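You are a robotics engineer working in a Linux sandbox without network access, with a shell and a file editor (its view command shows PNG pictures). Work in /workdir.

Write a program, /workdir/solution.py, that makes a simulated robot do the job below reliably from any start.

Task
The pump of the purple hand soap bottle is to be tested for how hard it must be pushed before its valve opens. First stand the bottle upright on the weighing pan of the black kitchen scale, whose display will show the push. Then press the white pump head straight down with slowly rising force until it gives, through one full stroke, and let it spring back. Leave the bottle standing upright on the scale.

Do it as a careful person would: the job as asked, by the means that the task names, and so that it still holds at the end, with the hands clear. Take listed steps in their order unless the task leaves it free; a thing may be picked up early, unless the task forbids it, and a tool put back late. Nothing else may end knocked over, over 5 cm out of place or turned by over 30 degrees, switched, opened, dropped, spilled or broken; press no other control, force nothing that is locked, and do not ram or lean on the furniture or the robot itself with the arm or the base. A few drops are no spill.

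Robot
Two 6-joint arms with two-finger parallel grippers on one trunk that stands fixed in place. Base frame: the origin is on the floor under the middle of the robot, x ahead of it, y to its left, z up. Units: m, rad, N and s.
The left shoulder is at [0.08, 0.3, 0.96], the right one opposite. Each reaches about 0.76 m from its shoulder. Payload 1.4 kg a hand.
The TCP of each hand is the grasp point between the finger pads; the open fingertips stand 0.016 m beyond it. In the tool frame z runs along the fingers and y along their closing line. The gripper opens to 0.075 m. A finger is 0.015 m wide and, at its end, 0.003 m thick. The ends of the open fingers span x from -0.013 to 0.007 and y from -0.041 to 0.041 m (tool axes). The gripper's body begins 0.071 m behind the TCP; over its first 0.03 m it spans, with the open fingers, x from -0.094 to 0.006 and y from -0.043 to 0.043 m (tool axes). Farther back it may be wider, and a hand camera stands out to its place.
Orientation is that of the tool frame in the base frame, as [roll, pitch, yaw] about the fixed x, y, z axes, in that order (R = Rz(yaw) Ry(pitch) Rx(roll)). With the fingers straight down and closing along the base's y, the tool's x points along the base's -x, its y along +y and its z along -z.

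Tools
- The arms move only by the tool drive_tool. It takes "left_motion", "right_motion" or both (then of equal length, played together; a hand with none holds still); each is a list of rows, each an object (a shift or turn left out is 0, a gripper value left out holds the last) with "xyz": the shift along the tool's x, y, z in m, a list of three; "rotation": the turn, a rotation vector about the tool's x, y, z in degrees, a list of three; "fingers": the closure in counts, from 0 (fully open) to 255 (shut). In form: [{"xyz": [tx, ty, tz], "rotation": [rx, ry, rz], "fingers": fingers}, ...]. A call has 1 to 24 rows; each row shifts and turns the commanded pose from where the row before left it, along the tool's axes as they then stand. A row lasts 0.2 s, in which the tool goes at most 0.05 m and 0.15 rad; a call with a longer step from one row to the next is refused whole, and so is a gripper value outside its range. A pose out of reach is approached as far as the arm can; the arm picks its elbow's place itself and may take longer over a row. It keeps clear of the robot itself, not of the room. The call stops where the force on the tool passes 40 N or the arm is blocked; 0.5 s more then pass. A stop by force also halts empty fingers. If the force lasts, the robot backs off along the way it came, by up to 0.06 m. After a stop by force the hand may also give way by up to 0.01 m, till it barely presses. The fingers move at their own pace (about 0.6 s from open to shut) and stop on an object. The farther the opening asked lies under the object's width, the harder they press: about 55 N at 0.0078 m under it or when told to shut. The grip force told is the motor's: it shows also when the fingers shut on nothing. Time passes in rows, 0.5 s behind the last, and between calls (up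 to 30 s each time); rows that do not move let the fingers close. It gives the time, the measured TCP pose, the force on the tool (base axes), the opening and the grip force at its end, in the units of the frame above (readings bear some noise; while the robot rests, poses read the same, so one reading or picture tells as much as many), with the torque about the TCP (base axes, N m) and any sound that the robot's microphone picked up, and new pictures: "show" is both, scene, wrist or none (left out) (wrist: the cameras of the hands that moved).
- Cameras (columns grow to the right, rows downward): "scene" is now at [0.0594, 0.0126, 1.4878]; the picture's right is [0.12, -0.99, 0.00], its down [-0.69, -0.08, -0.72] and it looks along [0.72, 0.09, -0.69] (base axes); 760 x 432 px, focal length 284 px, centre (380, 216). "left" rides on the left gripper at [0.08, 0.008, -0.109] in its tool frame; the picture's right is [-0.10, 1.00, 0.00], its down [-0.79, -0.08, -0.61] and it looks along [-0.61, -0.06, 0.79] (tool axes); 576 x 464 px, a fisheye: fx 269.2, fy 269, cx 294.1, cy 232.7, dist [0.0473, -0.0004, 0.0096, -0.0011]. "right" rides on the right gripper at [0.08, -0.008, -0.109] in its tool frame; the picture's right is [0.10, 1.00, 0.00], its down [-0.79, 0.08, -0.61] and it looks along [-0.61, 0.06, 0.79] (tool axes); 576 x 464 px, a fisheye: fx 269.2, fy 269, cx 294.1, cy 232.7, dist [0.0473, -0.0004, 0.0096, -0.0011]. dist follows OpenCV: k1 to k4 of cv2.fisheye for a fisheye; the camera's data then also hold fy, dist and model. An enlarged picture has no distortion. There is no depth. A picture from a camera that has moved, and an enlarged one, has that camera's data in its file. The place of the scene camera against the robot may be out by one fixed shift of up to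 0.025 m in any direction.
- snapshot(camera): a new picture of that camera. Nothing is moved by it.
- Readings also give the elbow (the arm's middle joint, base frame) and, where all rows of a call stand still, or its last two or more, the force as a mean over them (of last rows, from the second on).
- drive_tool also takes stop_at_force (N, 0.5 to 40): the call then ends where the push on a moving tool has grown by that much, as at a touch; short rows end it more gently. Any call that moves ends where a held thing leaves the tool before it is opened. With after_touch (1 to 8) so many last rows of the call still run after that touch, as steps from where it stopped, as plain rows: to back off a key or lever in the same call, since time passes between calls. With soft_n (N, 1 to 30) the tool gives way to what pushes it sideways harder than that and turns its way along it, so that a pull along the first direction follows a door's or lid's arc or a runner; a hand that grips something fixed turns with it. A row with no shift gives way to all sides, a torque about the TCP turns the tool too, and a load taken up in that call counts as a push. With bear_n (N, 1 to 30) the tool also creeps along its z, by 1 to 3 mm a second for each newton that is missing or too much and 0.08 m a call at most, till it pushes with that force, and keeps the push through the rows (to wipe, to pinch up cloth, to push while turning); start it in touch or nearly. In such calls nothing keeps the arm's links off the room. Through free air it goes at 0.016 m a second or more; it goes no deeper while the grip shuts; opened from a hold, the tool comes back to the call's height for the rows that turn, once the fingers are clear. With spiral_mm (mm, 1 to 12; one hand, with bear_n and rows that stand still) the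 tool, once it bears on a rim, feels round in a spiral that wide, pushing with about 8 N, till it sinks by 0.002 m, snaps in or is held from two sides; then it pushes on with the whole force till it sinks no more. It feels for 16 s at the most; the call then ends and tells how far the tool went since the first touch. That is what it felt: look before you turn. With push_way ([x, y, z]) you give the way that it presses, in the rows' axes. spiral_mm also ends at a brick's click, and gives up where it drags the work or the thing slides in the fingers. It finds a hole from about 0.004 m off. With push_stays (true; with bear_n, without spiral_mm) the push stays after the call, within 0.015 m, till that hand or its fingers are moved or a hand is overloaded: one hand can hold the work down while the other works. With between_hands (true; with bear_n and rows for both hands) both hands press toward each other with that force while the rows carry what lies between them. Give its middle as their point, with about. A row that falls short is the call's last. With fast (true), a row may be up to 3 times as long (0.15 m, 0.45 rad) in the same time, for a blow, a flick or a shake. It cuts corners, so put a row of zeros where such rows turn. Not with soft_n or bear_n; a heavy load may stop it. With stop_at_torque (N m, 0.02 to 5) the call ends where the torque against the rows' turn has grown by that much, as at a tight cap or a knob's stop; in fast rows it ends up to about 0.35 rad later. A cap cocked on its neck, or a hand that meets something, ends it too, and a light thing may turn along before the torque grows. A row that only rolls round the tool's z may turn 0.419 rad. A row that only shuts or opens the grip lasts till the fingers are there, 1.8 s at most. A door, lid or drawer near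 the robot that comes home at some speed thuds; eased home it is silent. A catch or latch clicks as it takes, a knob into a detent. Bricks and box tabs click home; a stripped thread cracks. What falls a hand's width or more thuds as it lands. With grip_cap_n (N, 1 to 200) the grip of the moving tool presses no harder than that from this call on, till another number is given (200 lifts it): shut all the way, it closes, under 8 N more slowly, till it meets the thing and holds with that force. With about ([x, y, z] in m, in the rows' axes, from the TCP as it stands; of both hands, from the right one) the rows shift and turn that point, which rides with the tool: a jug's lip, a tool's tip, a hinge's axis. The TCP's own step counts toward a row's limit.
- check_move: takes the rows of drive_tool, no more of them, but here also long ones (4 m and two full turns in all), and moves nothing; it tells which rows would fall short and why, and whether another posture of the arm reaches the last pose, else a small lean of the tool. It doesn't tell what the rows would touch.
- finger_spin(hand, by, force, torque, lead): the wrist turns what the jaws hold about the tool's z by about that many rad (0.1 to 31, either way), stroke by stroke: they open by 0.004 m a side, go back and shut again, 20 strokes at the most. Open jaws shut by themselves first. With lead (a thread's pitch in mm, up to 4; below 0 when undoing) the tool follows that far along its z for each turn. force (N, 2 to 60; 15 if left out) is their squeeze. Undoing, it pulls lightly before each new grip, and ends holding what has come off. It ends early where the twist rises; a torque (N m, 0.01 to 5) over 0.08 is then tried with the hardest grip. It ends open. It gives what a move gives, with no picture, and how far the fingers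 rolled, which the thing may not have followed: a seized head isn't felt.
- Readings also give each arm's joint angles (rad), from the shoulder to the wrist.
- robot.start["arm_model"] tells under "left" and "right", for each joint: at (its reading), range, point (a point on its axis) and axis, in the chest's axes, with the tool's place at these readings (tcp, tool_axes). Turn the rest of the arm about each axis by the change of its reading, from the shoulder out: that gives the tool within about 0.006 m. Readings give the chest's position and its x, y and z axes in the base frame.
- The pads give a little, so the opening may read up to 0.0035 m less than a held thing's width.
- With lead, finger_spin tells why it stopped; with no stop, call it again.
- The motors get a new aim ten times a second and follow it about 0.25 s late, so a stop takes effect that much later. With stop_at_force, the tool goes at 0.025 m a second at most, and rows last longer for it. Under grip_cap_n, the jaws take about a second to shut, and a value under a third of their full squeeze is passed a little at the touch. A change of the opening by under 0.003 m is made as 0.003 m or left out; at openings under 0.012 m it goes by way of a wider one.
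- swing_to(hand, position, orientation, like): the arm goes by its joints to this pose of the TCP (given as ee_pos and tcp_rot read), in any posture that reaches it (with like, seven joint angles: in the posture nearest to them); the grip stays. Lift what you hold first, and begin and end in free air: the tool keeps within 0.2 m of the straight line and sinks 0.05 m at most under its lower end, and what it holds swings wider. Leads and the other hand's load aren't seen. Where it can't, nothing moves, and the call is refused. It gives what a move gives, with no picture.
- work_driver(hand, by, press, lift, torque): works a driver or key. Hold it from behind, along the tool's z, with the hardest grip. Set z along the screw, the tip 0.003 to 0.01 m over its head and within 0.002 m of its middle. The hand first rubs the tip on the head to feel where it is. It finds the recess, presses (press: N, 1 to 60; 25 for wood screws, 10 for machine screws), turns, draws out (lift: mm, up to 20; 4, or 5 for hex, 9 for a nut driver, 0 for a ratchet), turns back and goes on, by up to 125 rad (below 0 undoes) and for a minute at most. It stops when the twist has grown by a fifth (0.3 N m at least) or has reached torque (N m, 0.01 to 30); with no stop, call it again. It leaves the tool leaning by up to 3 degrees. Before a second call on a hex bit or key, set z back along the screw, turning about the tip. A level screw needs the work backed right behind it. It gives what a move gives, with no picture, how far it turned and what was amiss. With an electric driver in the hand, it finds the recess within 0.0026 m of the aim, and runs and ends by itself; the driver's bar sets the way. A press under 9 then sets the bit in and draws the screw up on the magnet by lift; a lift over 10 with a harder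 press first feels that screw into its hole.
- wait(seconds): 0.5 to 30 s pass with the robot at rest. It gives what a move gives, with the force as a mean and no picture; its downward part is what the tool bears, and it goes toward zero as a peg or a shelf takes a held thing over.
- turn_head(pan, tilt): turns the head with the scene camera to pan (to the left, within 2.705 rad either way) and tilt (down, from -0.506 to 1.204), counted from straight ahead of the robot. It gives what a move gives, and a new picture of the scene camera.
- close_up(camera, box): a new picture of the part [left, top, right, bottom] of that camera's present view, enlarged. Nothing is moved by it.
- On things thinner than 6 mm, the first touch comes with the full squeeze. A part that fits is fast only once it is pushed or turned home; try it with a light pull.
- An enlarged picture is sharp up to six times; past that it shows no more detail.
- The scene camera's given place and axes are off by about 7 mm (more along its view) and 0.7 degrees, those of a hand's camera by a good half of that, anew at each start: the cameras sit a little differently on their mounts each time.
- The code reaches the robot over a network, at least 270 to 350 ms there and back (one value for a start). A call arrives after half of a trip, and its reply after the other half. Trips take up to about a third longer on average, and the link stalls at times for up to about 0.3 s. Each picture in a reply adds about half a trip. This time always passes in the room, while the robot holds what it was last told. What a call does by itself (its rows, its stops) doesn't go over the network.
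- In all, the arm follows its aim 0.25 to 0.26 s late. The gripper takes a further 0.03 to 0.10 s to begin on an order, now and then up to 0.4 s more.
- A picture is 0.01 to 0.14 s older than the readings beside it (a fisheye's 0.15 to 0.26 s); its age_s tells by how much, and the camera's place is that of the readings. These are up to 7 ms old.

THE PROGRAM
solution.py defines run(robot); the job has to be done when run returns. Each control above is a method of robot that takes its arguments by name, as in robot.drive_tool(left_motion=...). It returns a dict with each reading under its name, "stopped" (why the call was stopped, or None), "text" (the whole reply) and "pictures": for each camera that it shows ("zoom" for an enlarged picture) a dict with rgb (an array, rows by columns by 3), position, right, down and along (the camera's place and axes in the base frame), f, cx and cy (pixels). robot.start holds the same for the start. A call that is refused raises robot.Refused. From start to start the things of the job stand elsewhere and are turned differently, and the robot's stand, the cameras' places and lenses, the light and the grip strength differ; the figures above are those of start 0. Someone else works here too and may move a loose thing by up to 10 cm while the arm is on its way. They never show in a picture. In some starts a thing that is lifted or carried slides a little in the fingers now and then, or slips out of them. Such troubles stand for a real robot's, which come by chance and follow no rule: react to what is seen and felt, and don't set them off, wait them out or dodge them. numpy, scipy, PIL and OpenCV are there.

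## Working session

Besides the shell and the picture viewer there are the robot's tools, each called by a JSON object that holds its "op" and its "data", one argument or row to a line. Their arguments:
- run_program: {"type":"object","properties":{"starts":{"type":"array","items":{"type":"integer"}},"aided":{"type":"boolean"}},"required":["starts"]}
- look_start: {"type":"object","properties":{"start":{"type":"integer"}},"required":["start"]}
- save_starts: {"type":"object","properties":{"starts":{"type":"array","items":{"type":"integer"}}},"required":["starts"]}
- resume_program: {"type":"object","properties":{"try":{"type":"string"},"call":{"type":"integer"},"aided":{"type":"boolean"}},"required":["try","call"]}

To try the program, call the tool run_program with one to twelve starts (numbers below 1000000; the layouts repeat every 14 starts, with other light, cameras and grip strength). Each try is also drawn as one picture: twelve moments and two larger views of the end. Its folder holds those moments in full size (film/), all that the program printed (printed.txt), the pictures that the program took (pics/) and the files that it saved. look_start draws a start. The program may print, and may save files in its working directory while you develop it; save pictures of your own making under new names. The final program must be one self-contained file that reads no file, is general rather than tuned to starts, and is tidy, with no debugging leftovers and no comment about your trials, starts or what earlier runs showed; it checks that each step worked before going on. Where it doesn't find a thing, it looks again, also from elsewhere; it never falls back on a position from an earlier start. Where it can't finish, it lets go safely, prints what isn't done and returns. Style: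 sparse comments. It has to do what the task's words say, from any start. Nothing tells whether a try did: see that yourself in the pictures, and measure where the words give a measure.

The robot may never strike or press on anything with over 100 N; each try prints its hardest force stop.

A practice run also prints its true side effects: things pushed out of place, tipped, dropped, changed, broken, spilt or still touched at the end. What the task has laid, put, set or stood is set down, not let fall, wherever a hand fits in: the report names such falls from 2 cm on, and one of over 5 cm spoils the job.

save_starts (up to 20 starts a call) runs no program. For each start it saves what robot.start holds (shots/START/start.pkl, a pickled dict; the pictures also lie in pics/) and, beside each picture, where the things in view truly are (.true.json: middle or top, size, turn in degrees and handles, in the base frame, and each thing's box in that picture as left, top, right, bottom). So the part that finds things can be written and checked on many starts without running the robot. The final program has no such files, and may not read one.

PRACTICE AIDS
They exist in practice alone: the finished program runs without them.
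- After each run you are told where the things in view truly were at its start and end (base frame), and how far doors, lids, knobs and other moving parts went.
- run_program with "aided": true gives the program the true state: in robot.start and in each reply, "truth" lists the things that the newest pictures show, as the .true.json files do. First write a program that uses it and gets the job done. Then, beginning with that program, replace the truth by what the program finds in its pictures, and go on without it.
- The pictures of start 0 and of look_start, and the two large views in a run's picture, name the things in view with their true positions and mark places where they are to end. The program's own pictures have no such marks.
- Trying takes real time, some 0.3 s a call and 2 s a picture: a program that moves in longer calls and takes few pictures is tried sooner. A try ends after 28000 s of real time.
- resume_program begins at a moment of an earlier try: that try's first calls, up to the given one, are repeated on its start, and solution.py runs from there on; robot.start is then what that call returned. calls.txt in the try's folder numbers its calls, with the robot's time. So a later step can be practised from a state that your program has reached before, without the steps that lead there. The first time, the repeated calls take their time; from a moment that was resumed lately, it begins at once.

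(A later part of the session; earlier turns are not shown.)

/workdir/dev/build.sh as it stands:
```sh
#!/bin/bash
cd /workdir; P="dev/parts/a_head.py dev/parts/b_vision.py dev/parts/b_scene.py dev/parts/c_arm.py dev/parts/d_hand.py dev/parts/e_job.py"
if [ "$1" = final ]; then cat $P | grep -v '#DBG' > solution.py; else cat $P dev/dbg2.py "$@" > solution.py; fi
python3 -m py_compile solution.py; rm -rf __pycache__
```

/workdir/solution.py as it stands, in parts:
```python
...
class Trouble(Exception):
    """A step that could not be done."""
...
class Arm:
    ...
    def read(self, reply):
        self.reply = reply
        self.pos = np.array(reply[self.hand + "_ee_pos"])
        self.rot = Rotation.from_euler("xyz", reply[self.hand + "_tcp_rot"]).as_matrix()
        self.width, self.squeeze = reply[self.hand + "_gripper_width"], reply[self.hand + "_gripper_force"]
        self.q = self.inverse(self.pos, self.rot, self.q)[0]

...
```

```bash
cd /workdir; cat dev/parts/b_scene.py dev/parts/c_arm.py
```

```text
def slab(length, width, corner, *heights):
    """Rounded rectangles about the z axis."""
    angles = (np.arange(24) + 0.5) * np.pi / 12
    ways = np.c_[np.cos(angles), np.sin(angles)]
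    ring = np.sign(ways) * [length / 2 - corner, width / 2 - corner] + corner * ways
    return np.concatenate([np.c_[ring, np.full(len(ring), z)] for z in heights])


# The scale about the middle of its pan, display toward -x; the soap about the bottle's foot, wide along y.
SCALE_MIDDLE = np.array([-0.018, 0.0, 0.0])
SCALE = Shape([np.r_[slab(0.22, 0.17, 0.02, -0.002, 0), slab(0.209, 0.159, 0.016, -0.01)] + SCALE_MIDDLE], spacing=0.003)
DISPLAY = np.mgrid[-0.111:-0.095:5j, -0.026:0.026:9j, 0:0:1j].reshape(3, -1).T
SOAP = Shape([np.r_[slab(0.041, 0.0806, 0.02, 0.002), slab(0.0432, 0.0809, 0.02, 0.034),
                    slab(0.041, 0.074, 0.02, 0.105), slab(0.043, 0.06, 0.017, 0.129)],
              drum(0.0175, 0.149, 0.168)], spacing=0.002)
FROM_ABOVE = np.array([[0.0, -1, 0], [-1, 0, 0], [0, 0, -1]])


def brightness(view, points):
    return sample(view.rgb.astype(np.float32), view.project(points)[None])[0].sum(1)


def search_scale(view, middle, half, yaws, ranges, height_slack):
    """The scale's best place within half of a point."""
    top = view.resampled(middle, half + 0.15, 0.004, FROM_ABOVE)
    field = orientations(top)
    pose = best(SCALE.search(top, field, Pose(view.origin + (middle - view.origin) * share, turn(UP * yaw)))
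                for yaw in yaws for share in ranges)
    top = view.resampled(pose.pos, 0.2, 0.002, FROM_ABOVE)
    slack = np.array([0.02, 0.02, height_slack, 1e-6, 1e-6, 0.1, 1e-6])
    return SCALE.refine(top, top.edges(1.0), pose, slack, (4, 3, 2, 2))


def find_scale(view):
    middle = view.on_level(view.centre, WORKTOP)
    pose = search_scale(view, middle, 0.55, np.arange(-1.6, 1.55, 0.08), (0.92, 0.96, 1, 1.04, 1.08), 0.02)
    flipped = Pose(pose.carry(np.r_[2 * SCALE_MIDDLE, 0]), pose.rot @ turn(UP * np.pi), score=pose.score)
    return max(pose, flipped, key=lambda way: np.median(brightness(view, way.pos + DISPLAY @ way.rot.T)))


def off_scale(scale, points):
    """How far points lie outside the scale's plan; below zero inside it."""
    beyond = np.abs((points - scale.pos) @ scale.rot - SCALE_MIDDLE)[..., :2] - [0.11, 0.085]
    return beyond.max(-1)


def purple_pixel(view):
    red, green, blue = np.moveaxis(np.log(cv2.GaussianBlur(view.rgb.astype(np.float32), (0, 0), 1.0) + 12.0), 2, 0)
    reddish, bluish = red - green - 0.5 * np.median(red - green), blue - green - 0.5 * np.median(blue - green)
    purple = cv2.GaussianBlur(np.clip(np.minimum(2 * reddish, bluish) - 0.12, 0, 0.2), (0, 0), 11)
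    _, amount, _, at = cv2.minMaxLoc(purple)
    return np.array(at, float) if amount > 0.006 else None


def search_bottle(view, middle, level):
    """The upright bottle about a point, with its foot at that level."""
    close = view.resampled(middle, 0.135, 0.0012)
    field = orientations(close, 1.2)
    foot = view.on_level(view.project(middle), level + 0.065) - 0.065 * UP
    pose = best(SOAP.search(close, field, Pose(foot, turn(UP * yaw))) for yaw in np.arange(0, np.pi, 0.2))
    pose.pos = view.on_level(view.project(pose.pos), level)
    return SOAP.refine(close, close.edges(1.0), pose, np.array([0.02, 0.02, 1e-6, 1e-6, 1e-6, 0.2, 1e-6]), (4, 3, 2, 2))


class Arm:
    """One arm, commanded by its joints, which act as springs with dry friction."""

    STIFFNESS = np.array([80.0, 80.0, 80.0, 10.0, 10.0, 10.0])
    FRICTION = np.array([0.005, 0.010, 0.010, 0.007, 0.005, 0.005])

    def __init__(self, robot, hand):
        self.robot, self.hand = robot, hand
        model = robot.start["arm_model"][hand]
        used = np.linalg.norm(model["axis"], axis=1) > 0.5
        chest = np.array(robot.start["chest position"])
        self.home = np.array(model["at"])[used]
        self.limits = np.array(model["range"])[used]
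        self.points = np.array(model["point"])[used] + chest
        self.axes = unit(np.array(model["axis"])[used])
        self.home_tcp = np.array(model["tcp"]) + chest
        self.home_tool = turn(rotvec(np.array(model["tool_axes"]).T))
        self.shoulder = self.points[0]
        self.q = self.home
        self.read(robot.start)
        self.sent = self.q.copy()
        self.lift = 0.0
        self.way = np.zeros(6)
        self.lag = {loaded: np.array([self.FRICTION, -self.FRICTION]) for loaded in (False, True)}

    def forward(self, q):
        rot, shift, points, axes = np.eye(3), np.zeros(3), [], []
        for point, axis, step in zip(self.points, self.axes, turn(self.axes * (q - self.home)[:, None])):
            points.append(rot @ point + shift)
            axes.append(rot @ axis)
            shift = shift + rot @ (point - step @ point)
            rot = rot @ step
        tcp = rot @ self.home_tcp + shift
        return tcp, rot @ self.home_tool, np.vstack([np.cross(axes, tcp - points).T, np.transpose(axes)])

    def inverse(self, pos, rot, q, margin=0.0):
        weight = np.array([1, 1, 1, 0.3, 0.3, 0.3])
        for _ in range(60):
            tcp, tool, jac = self.forward(q)
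            miss = weight * np.r_[pos - tcp, rotvec(rot @ tool.T)]
            if np.linalg.norm(miss) < 2e-5:
                break
            jac = weight[:, None] * jac
            step = jac.T @ np.linalg.solve(jac @ jac.T + 5e-5 * np.eye(6), miss)
            step *= min(1.0, 0.3 / max(np.abs(step).max(), 1e-9))
            q = np.clip(q + step, self.limits[:, 0] + margin, self.limits[:, 1] - margin)
        return q, np.linalg.norm(miss)

    def solve(self, pos, rot, q=None):
        q, miss = self.inverse(pos, rot, self.q if q is None else q, 0.01)
        if miss > 0.001:
            raise Trouble(f"the {self.hand} arm does not reach {np.round(pos, 3)}")
        return q

    def reaches(self, pos, rot=None):
        try:
            return self.solve(pos, self.toward(pos) if rot is None else rot) is not None
        except Trouble:
            return False

    def read(self, reply):
        self.reply = reply
        self.pos = np.array(reply[self.hand + "_ee_pos"])
        self.rot = Rotation.from_euler("xyz", reply[self.hand + "_tcp_rot"]).as_matrix()
        self.width, self.squeeze = reply[self.hand + "_gripper_width"], reply[self.hand + "_gripper_force"]
        self.q = self.inverse(self.pos, self.rot, self.q)[0]

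    def span(self, point):
        return np.linalg.norm((point - self.shoulder)[:2])

    def toward(self, point, pitch=0.0):
        return facing(heading(point - self.shoulder), pitch)

    def wind(self, q, lift):
        """The joints' deflection that makes the tool push upward with that force."""
        return self.forward(q)[2][2] * lift / self.STIFFNESS

    def compliance(self, q):
        """How far the command must lie below the tool for each newton of a downward push."""
        return self.forward(q)[2][2] @ self.wind(q, 1.0)

    def aim(self, command):
        """Commands joint angles outright. Unlike rows, this bears a load that holds the tool far from them."""
        pos, rot, _ = self.forward(command)
        self.read(self.robot.swing_to(hand=self.hand, position=pos.tolist(), like=self.reply[self.hand + "_joint angles"],
                                      orientation=Rotation.from_matrix(rot).as_euler("xyz").tolist()))
        self.sent = command
        if self.reply["stopped"]:
            self.sent, self.lift = self.q, 0.0
            raise Trouble(f"the {self.hand} arm was stopped: {self.reply['stopped']}")

    def drive(self, rows, **options):
        """Plays rows that end at the sent command; a stop short of it is a trouble."""
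        for k in range(0, len(rows), 24):
            self.read(self.robot.drive_tool(**{self.hand + "_motion": rows[k:k + 24]}, **options))
            why = self.reply["stopped"] or "out of reach" in self.reply["text"] and "out of reach"
            if why:
                short = np.linalg.norm(self.forward(self.sent)[0] - self.pos)
                log('DRIVE STOP', why, short)  #DBG
                self.sent = self.q
                self.aim(self.q)
                if short > 0.025:
                    raise Trouble(f"the {self.hand} arm was stopped: {why}")
                return

    def send(self, commands):
        """Plays the commanded joint angles, a row for each."""
        pos, rot, _ = self.forward(self.sent)
        rows = []
        for goal in commands:
            new_pos, new_rot, _ = self.forward(goal)
            parts = int(max(np.linalg.norm(new_pos - pos) / 0.044,
                            np.linalg.norm(rotvec(rot.T @ new_rot)) / 0.135)) + 1
            for k in range(1, parts + 1):
                new_pos, new_rot, _ = self.forward(self.sent + (goal - self.sent) * k / parts)
                rows.append({"xyz": (rot.T @ (new_pos - pos)).tolist(),
                             "rotation": np.degrees(rotvec(rot.T @ new_rot)).tolist()})
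                pos, rot = new_pos, new_rot
            self.sent = goal
        self.drive(rows)

    def follow(self, path, learn=0.5):
        """Runs through these joint angles, each joint's command ahead by its friction, which is learnt on the way."""
        begin = last = self.q
        lead, lag = self.sent - self.q - self.wind(self.q, self.lift), self.lag[self.lift > 0]
        commands = []
        for q in path:
            moves = np.abs(q - last) > 0.0015
            self.way = np.where(moves, np.sign(q - last), self.way)
            last = np.where(moves, q, last)
            lead = np.where(moves, np.where(self.way > 0, *lag), lead)
            commands.append(q + self.wind(q, self.lift) + lead)
        if self.lift:
            for command in commands:
                self.aim(command)
        else:
            self.send(commands)
        miss = learn * np.clip(path[-1] - self.q, -0.012, 0.012) * (last != begin)
        lag += miss * [self.way > 0, self.way < 0]

    def shares(self, rows):
        """Eased shares of a move, one for each row."""
        t = np.arange(1, rows + 1) / rows
        return t - 0.7 * np.sin(2 * np.pi * t) / (2 * np.pi)

    def move(self, pos, rot=None, speed=0.08, learn=0.5):
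        """Moves the tool along a straight line."""
        rot = self.rot if rot is None else rot
        spin = rotvec(self.rot.T @ rot)
        length = max(np.linalg.norm(pos - self.pos), 0.2 * np.linalg.norm(spin))
        path = [self.q]
        for s in self.shares(int(length / (0.2 * speed)) + 2):
            path.append(self.solve(self.pos + s * (pos - self.pos), self.rot @ turn(s * spin), path[-1]))
        self.follow(path[1:], learn)

    def swing(self, pos, rot):
        """Moves the joints evenly to a pose."""
        goal = self.solve(pos, rot)
        length = max(np.linalg.norm(pos - self.pos) / 0.025, np.abs(goal - self.q).max() / 0.09)
        self.follow([self.q + s * (goal - self.q) for s in self.shares(int(length) + 2)])

    def place(self, pos, rot):
        """Moves, then trims what the friction left over."""
        self.move(pos, rot)
        for _ in range(3):
            if np.linalg.norm(pos - self.pos) < 0.002:
                break
            self.move(pos, rot, learn=0.8)

    def grip(self, fingers):
        self.drive([{"fingers": fingers}], grip_cap_n=GRIP)

    def bear(self, lift, step):
        """Brings the upward push of the tool to that force, in steps of that size."""
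        for force in np.linspace(self.lift, lift, int(np.ceil(abs(lift - self.lift) / step)) + 1)[1:]:
            self.aim(self.sent + self.wind(self.q, force - self.lift))
            self.lift = force

    def borne(self):
        """The upward push that the springs show."""
        return (self.forward(self.sent)[0] - self.pos)[2] / self.compliance(self.q)
```

```bash
cd /workdir; cat dev/parts/d_hand.py
```

```text
def enlarge(robot, camera, view, point, half):
    size = np.array(view.rgb.shape[1::-1])
    reach = np.clip(half / view.pixel_size(point), 20, size[1] // 2 - 1)
    middle = np.clip(view.project(point), reach, size - reach)
    box = np.r_[middle - reach, middle + reach].astype(int).tolist()
    return robot.close_up(camera=camera, box=box)["pictures"]["zoom"]


class Hand(Arm):
    """An arm with its camera. Its places are the motors' readings, which are set right by looking."""

    def __init__(self, robot, hand):
        super().__init__(robot, hand)
        self.lens = View.of(robot.start["pictures"][hand])
        self.lens.origin, self.lens.axes = (self.lens.origin - self.pos) @ self.rot, self.lens.axes @ self.rot
        self.offset, self.calibrated = np.zeros(3), False
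        self.tilt = np.eye(3)
        self.bias = np.zeros(3)
        self.held, self.dip = np.zeros(3), 0.0
        self.deepest = 0.0

    def level(self, point, pitch=0.0):
        """The orientation to command for fingers that truly point level at a place."""
        return self.tilt @ self.toward(point, pitch)

    def behind(self, point, distance):
        return point - min(distance, self.span(point) - 0.25) * self.toward(point)[:, 2]

    def park(self):
        self.aim(self.q)
        if self.pos[2] < 1.02:
            self.move(np.r_[self.pos[:2], 1.025], speed=0.12)
        rot = facing(np.sign(self.shoulder[1]) * 0.45)
        self.swing(np.r_[(self.shoulder + 0.27 * rot[:, 2])[:2], 1.14], rot)

    def back_off(self, distance):
        """Draws the fingers straight back, as far as the arm's fold allows."""
        way = unit(self.rot[:, 2] * [1, 1, 0])
        for length in np.arange(distance, 0, -0.01):
            if self.reaches(self.pos - length * way, self.rot):
                return self.move(self.pos - length * way)

    def calibrate(self):
        """Measures the camera's place against the open fingers."""
        if not self.calibrated and self.width > 0.07:
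            self.lens.rgb = self.robot.snapshot(camera=self.hand)["pictures"][self.hand]["rgb"]
            fingers = search_fingers(self.lens, self.width)
            log('fingers', self.hand, fingers.pos, round(fingers.score, 2))  #DBG
            if fingers.score > 0.5:
                self.offset, self.calibrated = fingers.pos, True

    def close_up(self, point, half):
        local = (self.tilt @ (point - self.pos)) @ self.rot + self.offset
        view = View.of(enlarge(self.robot, self.hand, self.lens, local, half))
        view.origin = self.pos + (view.origin - self.rot @ self.offset - self.pos) @ self.tilt
        view.axes = view.axes @ self.tilt
        return view

    def find_pump(self, guess, half, known=None):
        """The pump near a guess; a pose that is already known is tried beside the search."""
        found = []
        for wider, enough in ((0.0, 0.54), (0.02, 0.45)):
            view = self.close_up(guess + 0.02 * UP, half + wider + 0.04)
            found.append(search_pump(view, guess, half + wider, 4 if half + wider > 0.03 else 3))
            if known:
                found.append(fit_pump(view, known))
            log('   see', [(((p.pos - guess) * 1000).round(1).tolist(), round(p.score, 2)) for p in found], np.degrees(best(found).rot[:2, 2]).round(1))  #DBG
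            if best(found).score > enough:
                return best(found)
        raise Trouble(f"the {self.hand} hand does not see the pump")

    def sight(self, guess, half, known=None):
        """Finds the standing pump, and takes its axis as the true vertical."""
        pump = self.find_pump(guess, half, known)
        if pump.rot[2, 2] < 0.97:
            raise Trouble("the bottle does not stand upright")
        lean = turn(np.cross(UP, pump.rot[:, 2]))
        self.tilt = self.tilt @ lean
        return Pose(self.pos + (pump.pos - self.pos) @ lean, lean.T @ pump.rot, score=pump.score)

    def resight(self, pump, within):
        seen = self.sight(pump.pos, within, pump)
        if np.linalg.norm(seen.pos - pump.pos) > within:
            raise Trouble("the bottle has been moved")
        return seen

    def holds(self):
        return 0.005 < self.width < 0.045

    def on_collar(self):
        return 0.029 < self.width < 0.038

    def tool(self):
        return self.tilt.T @ self.rot

    def collar(self):
        return self.pos + self.tool() @ self.held

    def foot(self):
        return self.collar() + COLLAR * self.tool() @ [np.cos(self.dip), 0, np.sin(self.dip)]

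    def grasp(self, pump):
        """Closes in on the collar, look by look, and grips it over its whole height."""
        for back in (0.10, 0.05, 0.025, 0.0):
            self.place(self.behind(pump.pos, back), self.level(pump.pos))
            say(self, f'in{back}')  #DBG
            pump = self.resight(pump, 0.025 if back > 0.06 else 0.015)
        self.place(self.behind(pump.pos, -0.002) - 0.0025 * UP, self.level(pump.pos))
        self.grip(255)
        say(self, 'grip', pump.pos)  #DBG
        self.held, self.dip = (pump.pos - self.pos) @ self.tool(), -np.arcsin(self.tool()[2, 2])
        if not self.on_collar():
            raise Trouble("the fingers have not closed on the collar")
        self.check_hold()

    def check_hold(self):
        """Looks how the bottle sits in the fingers."""
        if self.squeeze < 0.3 * GRIP:
            self.read(self.robot.wait(seconds=1.0))
        if not self.holds():
            raise Trouble("the bottle has slipped out of the fingers")
        tool = self.tool()
        if not self.on_collar():
            self.held[0] = max(self.held[0], 0.035)
        for _ in range(2):
            pump = search_held(self.close_up(self.collar() + 0.01 * UP, 0.06), self.collar(), tool[:, 1])
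            held, dip = (pump.pos - self.pos) @ tool, -np.arcsin(pump.rot[:, 2] @ tool[:, 2])
            log('   held', (held * 1000).round(1), round(pump.score, 2), np.degrees([dip, self.dip]).round(1))  #DBG
            if pump.score > 0.35 and np.all(np.abs(held - [0.027, 0, 0]) < [0.04, 0.006, 0.025]):
                self.held, self.dip = held, dip if abs(dip - self.dip) > 0.1 else self.dip
                return

    def shift_bottle(self, way, most, learn=0.5):
        """One short step of the bottle's foot, with the bottle kept upright; looks at the hold if it feels changed."""
        foot, width = self.foot() + unit(way) * min(np.linalg.norm(way), most), self.width
        rot = self.level(foot, self.dip)
        pos = foot + COLLAR * UP - self.tilt.T @ rot @ self.held
        self.follow([self.solve(pos, rot)], learn)
        say(self, 'step', pos)  #DBG
        if abs(self.width - width) > 0.001 or self.squeeze < 0.3 * GRIP:
            self.check_hold()

    def set_down(self, level):
        """Rights the bottle over its foot and lowers it to that level, or until it sinks no more."""
        spot = np.r_[self.foot()[:2], level]
        if np.linalg.norm((self.collar() - spot)[:2]) > 0.018:
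            self.shift_bottle(spot - self.foot(), 0.0, learn=0)
        before = np.inf
        while level + 0.003 < self.foot()[2] < before - 0.002:
            before = self.foot()[2]
            self.shift_bottle(spot - self.foot(), 0.012, learn=0)

    def unload(self):
        """Eases the lift until the ground has taken all the weight."""
        self.lift = 0.0
        for _ in range(12):
            if self.borne() < 0.4:
                break
            self.aim(self.sent - self.wind(self.q, min(self.borne(), 1.2)))
            say(self, 'unload')  #DBG

    def over_head(self, collar, back, gap):
        """The pose of the tool with the fingers' lower edge that far over the pump head."""
        return self.behind(collar, back) + (HEAD + 0.008 + gap) * UP, self.level(collar, 0.05)

    def reaches_head(self, collar, spare=0.0):
        return self.reaches(*self.over_head(collar, TIP - spare, 0.012))

    def poise(self, pump):
        """Brings the shut fingertips just over the pump head, look by look."""
        self.grip(255)
        for back, gap, within in ((0.11, 0.02, 0.03), (0.06, 0.02, 0.025), (0.03, 0.016, 0.02),
                                  (TIP, 0.01, 0.015), (TIP, 0.005, 0.008)):
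            self.place(*self.over_head(pump.pos, back, gap))
            say(self, f'ov{gap}')  #DBG
            pump = self.resight(pump, within)
        self.place(*self.over_head(pump.pos, TIP, 0.004))
        say(self, 'poised')  #DBG
        return pump

    def watch_stroke(self, pump, expected):
        """Measures how far the head is down."""
        for _ in range(3):
            view = self.close_up(pump.pos + 0.02 * UP, 0.06)
            seen = best(fit_pump(view, Pose(pump.pos, pump.rot, np.clip(expected + change, 0, STROKE)), 0.01)
                        for change in (-0.002, 0, 0.002))
            log('   stroke', round(seen.stroke * 1000, 1), round(seen.score, 2), ((seen.pos - pump.pos) * 1000).round(1), np.degrees(seen.rot[:2, 2]).round(1))  #DBG
            if seen.score > 0.5:
                return seen
        raise Trouble("the pump is no longer seen under the fingers")

    def press(self, pump):
        """Pushes harder in small steps until the head is all the way down, and a little more to be sure of it."""
        while pump.stroke < STROKE - 0.0006:
            if -self.lift > HARDEST:
                raise Trouble("the pump does not go all the way down")
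            self.bear(self.lift - 1.5, 0.5)
            say(self, 'press')  #DBG
            pump = self.watch_stroke(pump, pump.stroke + 0.001)
            self.deepest = max(self.deepest, pump.stroke)
            if pump.rot[2, 2] < np.cos(0.1):
                raise Trouble("the bottle begins to tip")
        self.bear(self.lift - 2.0, 0.5)
        say(self, 'full')  #DBG

    def ease_off(self, pump):
        self.bear(0.0, 2.0)
        say(self, 'eased')  #DBG
        self.move(*self.over_head(pump.pos, TIP + 0.003, 0.012), learn=0)
        self.move(*self.over_head(pump.pos, 0.05, 0.02), learn=0)
        say(self, 'off')  #DBG

    def sees_head_up(self, pump):
        for back in (0.06, 0.08, 0.11):
            self.move(*self.over_head(pump.pos, back, 0.02))
            with suppress(Trouble):
                if self.watch_stroke(self.sight(pump.pos, 0.02, pump), 0.0).stroke < 0.002:
                    return True
        return False
```

```bash
cd /workdir; cat dev/parts/e_job.py; cat dev/dbg2.py; cat dev/lg.sh dev/sum.sh
```

```text
class Job:
    """Places of the scale and the bottle are those seen by the scene camera; a hand's bias converts them."""

    def __init__(self, robot):
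        self.robot = robot
        self.hands = [Hand(robot, side) for side in ("left", "right")]
        self.overview = self.scale = self.bottle = None
        self.placed = self.sprung_back = False

    def attempt(self, step, *arguments):
        try:
            step(*arguments)
        except (Trouble, self.robot.Refused) as trouble:
            print(f"Trouble: {trouble}")
            log('TROUBLE', trouble)  #DBG

    def survey(self):
        self.placed = False
        for pan, tilt in ((0.0, 0.8), (0.4, 0.7), (-0.4, 0.7), (0.0, 1.05), (0.0, 0.55)):
            self.overview = View.of(self.robot.turn_head(pan=pan, tilt=tilt)["pictures"]["scene"])
            self.scale = find_scale(self.overview)
            log('scale', self.scale.pos, round(np.degrees(heading(self.scale.rot[:, 0])), 1), round(self.scale.score, 2))  #DBG
            if self.scale.score > 0.55 and self.spot_bottle(self.overview):
                self.placed = self.on_pan()
                return
        raise Trouble("the scale and the standing bottle are not both seen")

    def spot_bottle(self, view):
        pixel = purple_pixel(view)
        if pixel is None:
            return False
        middle = view.on_level(pixel, self.scale.pos[2] + 0.055)
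        bottle = search_bottle(view, middle, self.scale.pos[2])
        if off_scale(self.scale, bottle.pos) > 0:
            bottle = search_bottle(view, middle, self.scale.pos[2] - PAN)
        log('bottle', bottle.pos, ((bottle.pos - self.scale.pos) * 1000).round(), round(np.degrees(heading(bottle.rot[:, 0]))), round(bottle.score, 2))  #DBG
        if bottle.score > 0.25:
            self.bottle = bottle
        return bottle.score > 0.25

    def track_scale(self):
        """Looks at the scale again, as far as the arm leaves it in view."""
        view = View.of(self.robot.snapshot(camera="scene")["pictures"]["scene"])
        yaws = heading(self.scale.rot[:, 0]) + 0.07 * np.arange(-7, 8)
        seen = search_scale(view, self.scale.pos, 0.13, yaws, (1,), 1e-6)
        log('track', ((seen.pos - self.scale.pos) * 1000).round(1), round(seen.score, 2))  #DBG
        if seen.score > 0.45:
            self.scale = seen
        return view

    def on_pan(self):
        return np.linalg.norm(self.bottle.pos - self.scale.pos) < 0.035

    def ground(self, hand, foot, margin=0.0):
        """The level, for that hand, of what lies under a place or within the margin of it."""
        return self.scale.pos[2] + hand.bias[2] - PAN * (off_scale(self.scale, foot - hand.bias) > margin)

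    def come_near(self, hand):
        """Brings the hand before the bottle, and finds the pump with both cameras at one time."""
        hand.calibrate()
        for back, rise in ((0.2, 0.0), (0.18, 0.0), (0.15, 0.03), (0.15, -0.02)):
            before = self.bottle.pos
            collar = before + hand.bias + COLLAR * UP
            hand.swing(hand.behind(collar, back) + rise * UP, hand.level(collar))
            say(hand, 'near')  #DBG
            self.spot_bottle(self.track_scale())
            if np.linalg.norm(self.bottle.pos - before) < 0.02:
                hand.calibrate()
                with suppress(Trouble):
                    pump = hand.sight(collar, 0.06)
                    hand.bias = pump.pos - self.bottle.pos - COLLAR * UP
                    return pump
        raise Trouble("the pump is not found on the bottle")

    def serves(self, hand, spot):
        collar = np.r_[spot[:2], self.scale.pos[2] + CLEARANCE + COLLAR] + hand.bias
        return hand.reaches(hand.behind(collar, -0.005), hand.level(collar))

    def choose_spot(self, hand):
        """The pan, short of its middle if need be, or else a bare place on the worktop for the other hand to take over."""
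        spots = [hand.behind(self.scale.pos, short) for short in np.arange(0, 0.021, 0.005)]
        for spot in spots:
            if hand.reaches_head(spot + hand.bias + COLLAR * UP, 0.008):
                return spot
        if self.serves(hand, spots[-1]):
            return spots[-1]
        other = self.hands[hand is self.hands[0]]
        level = np.r_[self.bottle.pos[:2], self.scale.pos[2] - PAN]
        ring = drum(0.05, 0, 0)
        plain = np.median(brightness(self.overview, self.scale.pos + 3.4 * ring))
        for shift in sorted(np.mgrid[-0.2:0.21:0.01, -0.2:0.21:0.01, 0:1].reshape(3, -1).T, key=np.linalg.norm):
            spot = level + shift
            if 0.38 < other.span(spot) < 0.67 and 0.36 < hand.span(spot) < 0.69 and off_scale(self.scale, spot) > 0.07:
                free = np.linalg.norm(spot + ring - level, axis=1) > 0.06
                if np.all(brightness(self.overview, spot + ring)[free] > 0.4 * plain):
                    return spot
        raise Trouble("neither hand reaches the pan")

    def choose_carrier(self):
        spot = self.bottle.pos
        able = [hand for hand in self.hands if hand.span(spot) > 0.35 and self.serves(hand, spot)]
        if not able:
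            return min(self.hands, key=lambda hand: hand.span(spot))
        return min(able, key=lambda hand: max(hand.span(spot), hand.span(self.scale.pos)))

    def bring_bottle(self):
        hand = self.choose_carrier()
        try:
            pump = self.come_near(hand)
            self.choose_spot(hand)
            hand.grasp(pump)
            hand.bias = hand.foot() - self.bottle.pos
            log('bias', hand.bias, np.degrees(rotvec(hand.tilt)).round(1))  #DBG
            self.carry(hand)
        finally:
            if hand.lift and hand.holds():
                self.attempt(hand.set_down, self.ground(hand, hand.foot()))
            if hand.lift:
                self.attempt(hand.unload)
            self.attempt(hand.grip, 0)
            say(hand, 'open')  #DBG
            self.withdraw(hand)

    def carry(self, hand):
        """Takes the bottle over its spot, low and step by step; one that slides goes only as far as even ground."""
        self.track_scale()
        spot = self.choose_spot(hand)
        hand.bear(WEIGHT, 1.6)
        for _ in range(40):
            way = (spot + hand.bias - hand.foot()) * [1, 1, 0]
            ahead = hand.foot() + unit(way) * min(np.linalg.norm(way), STEP)
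            rise = max(self.ground(hand, ahead, 0.07), self.ground(hand, spot + hand.bias)) + CLEARANCE - ahead[2]
            if rise > 0.006:
                hand.shift_bottle(rise * UP, 0.018)
            elif np.linalg.norm(way) > 0.006:
                if 0.04 < off_scale(self.scale, hand.foot() - hand.bias) < 0.08:
                    hand.check_hold()
                    if hand.foot()[2] < ahead[2] - 0.005:
                        continue
                hand.shift_bottle(ahead + rise * UP - hand.foot(), 1.5 * STEP)
            else:
                self.track_scale()
                before, spot = spot, self.choose_spot(hand)
                if np.linalg.norm(spot - before) < 0.012:
                    return
            if not hand.on_collar() and abs(off_scale(self.scale, hand.foot() - hand.bias)) > 0.045:
                return
        raise Trouble("the bottle does not get to its place")

    def choose_presser(self):
        return min(self.hands, key=lambda hand: max(hand.span(self.bottle.pos), 0.85 - hand.span(self.bottle.pos)))

    def ready_to_press(self):
        hand = self.choose_presser()
        return self.on_pan() and (not hand.bias.any() or hand.reaches_head(self.bottle.pos + hand.bias + COLLAR * UP))

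    def press_pump(self):
        hand = self.choose_presser()
        try:
            pump = self.come_near(hand)
            if not self.ready_to_press():
                raise Trouble("the bottle is not in its place on the pan")
            pump = hand.poise(pump)
            self.attempt(hand.press, pump)
            hand.ease_off(pump)
            self.sprung_back = hand.sees_head_up(pump)
        finally:
            self.withdraw(hand)

    def withdraw(self, hand):
        self.attempt(hand.back_off, 0.12)
        self.attempt(hand.park)
        self.attempt(hand.grip, 0)

    def pressed(self):
        return any(hand.deepest > 0.9 * STROKE for hand in self.hands)

    def next_step(self):
        self.survey()
        if self.placed and self.pressed():
            return
        self.placed = False
        if self.ready_to_press():
            self.press_pump()
        else:
            self.bring_bottle()

    def run(self):
        for hand in self.hands:
            self.attempt(hand.park)
        for _ in range(ROUNDS):
            self.attempt(self.next_step)
            if self.placed and self.pressed():
                break
        else:
            self.attempt(self.survey)
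        missing = [text for text, done in (("the bottle is not seen standing on the pan", self.placed),
                                           ("the pump has not been pressed through a full stroke", self.pressed()),
                                           ("the pump was not seen to spring back", self.sprung_back)) if not done]
        print("Not done: " + "; ".join(missing) if missing else "Done")


def run(robot):
    Job(robot).run()
np.set_printoptions(precision=4,suppress=True,linewidth=200)
LOG=open('log.txt','w')
def log(*a): print(*a,file=LOG,flush=True)
def truth(o,name):
    for t in o.get('truth',[]):
        if t['name']==name: return t
def say(A,tag,goal=None):
    o=A.reply; b=truth(o,'hand soap bottle'); p=truth(o,'soap pump'); cp=A.forward(A.sent)[0]
    log(f"{tag:9s} {A.hand[0]} t={o['t']:.1f} p={A.pos} e={((A.pos-goal)*1000).round(1) if goal is not None else ''} lag={np.linalg.norm(cp-A.pos)*1000:.0f} pitch={-np.degrees(np.arcsin(A.rot[2,2])):.1f} L={A.lift:.1f} Fz={o[A.hand+'_contact_force'][2]} w={A.width}",'|',b and (b['centre'],b['yaw'],b['tilt']),p and p['now'],o.get('sound',''),moved(o))
SEEN={}
def moved(o):
    k=truth(o,'kitchen scale pan')
    if k:
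        c=np.array(k.get('top') or k.get('centre') or [0,0,0]); d=np.linalg.norm(c-SEEN.setdefault('k',c))
        if d>0.002: SEEN['k']=c; return f'SCALE MOVED {c}'
    return ''
#!/bin/bash
# lg.sh run [pattern-to-drop]
grep -v "${2:-^   see\|^in0\|^fingers}" /workdir/runs/$1/log.txt | sed 's/ e= lag/ lag/; s/stopped in row/row/; s/; the commanded.*//; s/\[ */[/g; s/  */ /g' | cut -c1-175
#!/bin/bash
# sum.sh run-prefix : short digest of each try
for d in /workdir/runs/$1*; do echo "== $(basename $d): $(tr '\n' '|' < $d/printed.txt | cut -c1-400)"; grep -h "TROUBLE\|DRIVE STOP\|MOVED" $d/log.txt | cut -c1-200 | head -8; done
```

```bash
cd /workdir; cp -r dev/parts dev/old/parts_0435
python3 - <<'E'
import re
p='dev/parts/d_hand.py'; s=open(p).read()
s=s.replace('raise Trouble("the bottle has been moved")','raise Trouble("the pump is not where it was seen before")')
open(p,'w').write(s)
E
dev/build.sh final; wc solution.py; python3 -m pyflakes solution.py 2>&1 | head; awk 'length>124' solution.py; grep -n "DBG\|log(\|say(" solution.py | head; dev/build.sh
```

```text
  943  5013 44466 solution.py
python3.13: No module named pyflakes
105:        red, green, blue = np.moveaxis(np.log(self.rgb + 12.0), 2, 0)
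341:    red, green, blue = np.moveaxis(np.log(cv2.GaussianBlur(view.rgb.astype(np.float32), (0, 0), 1.0) + 12.0), 2, 0)
```

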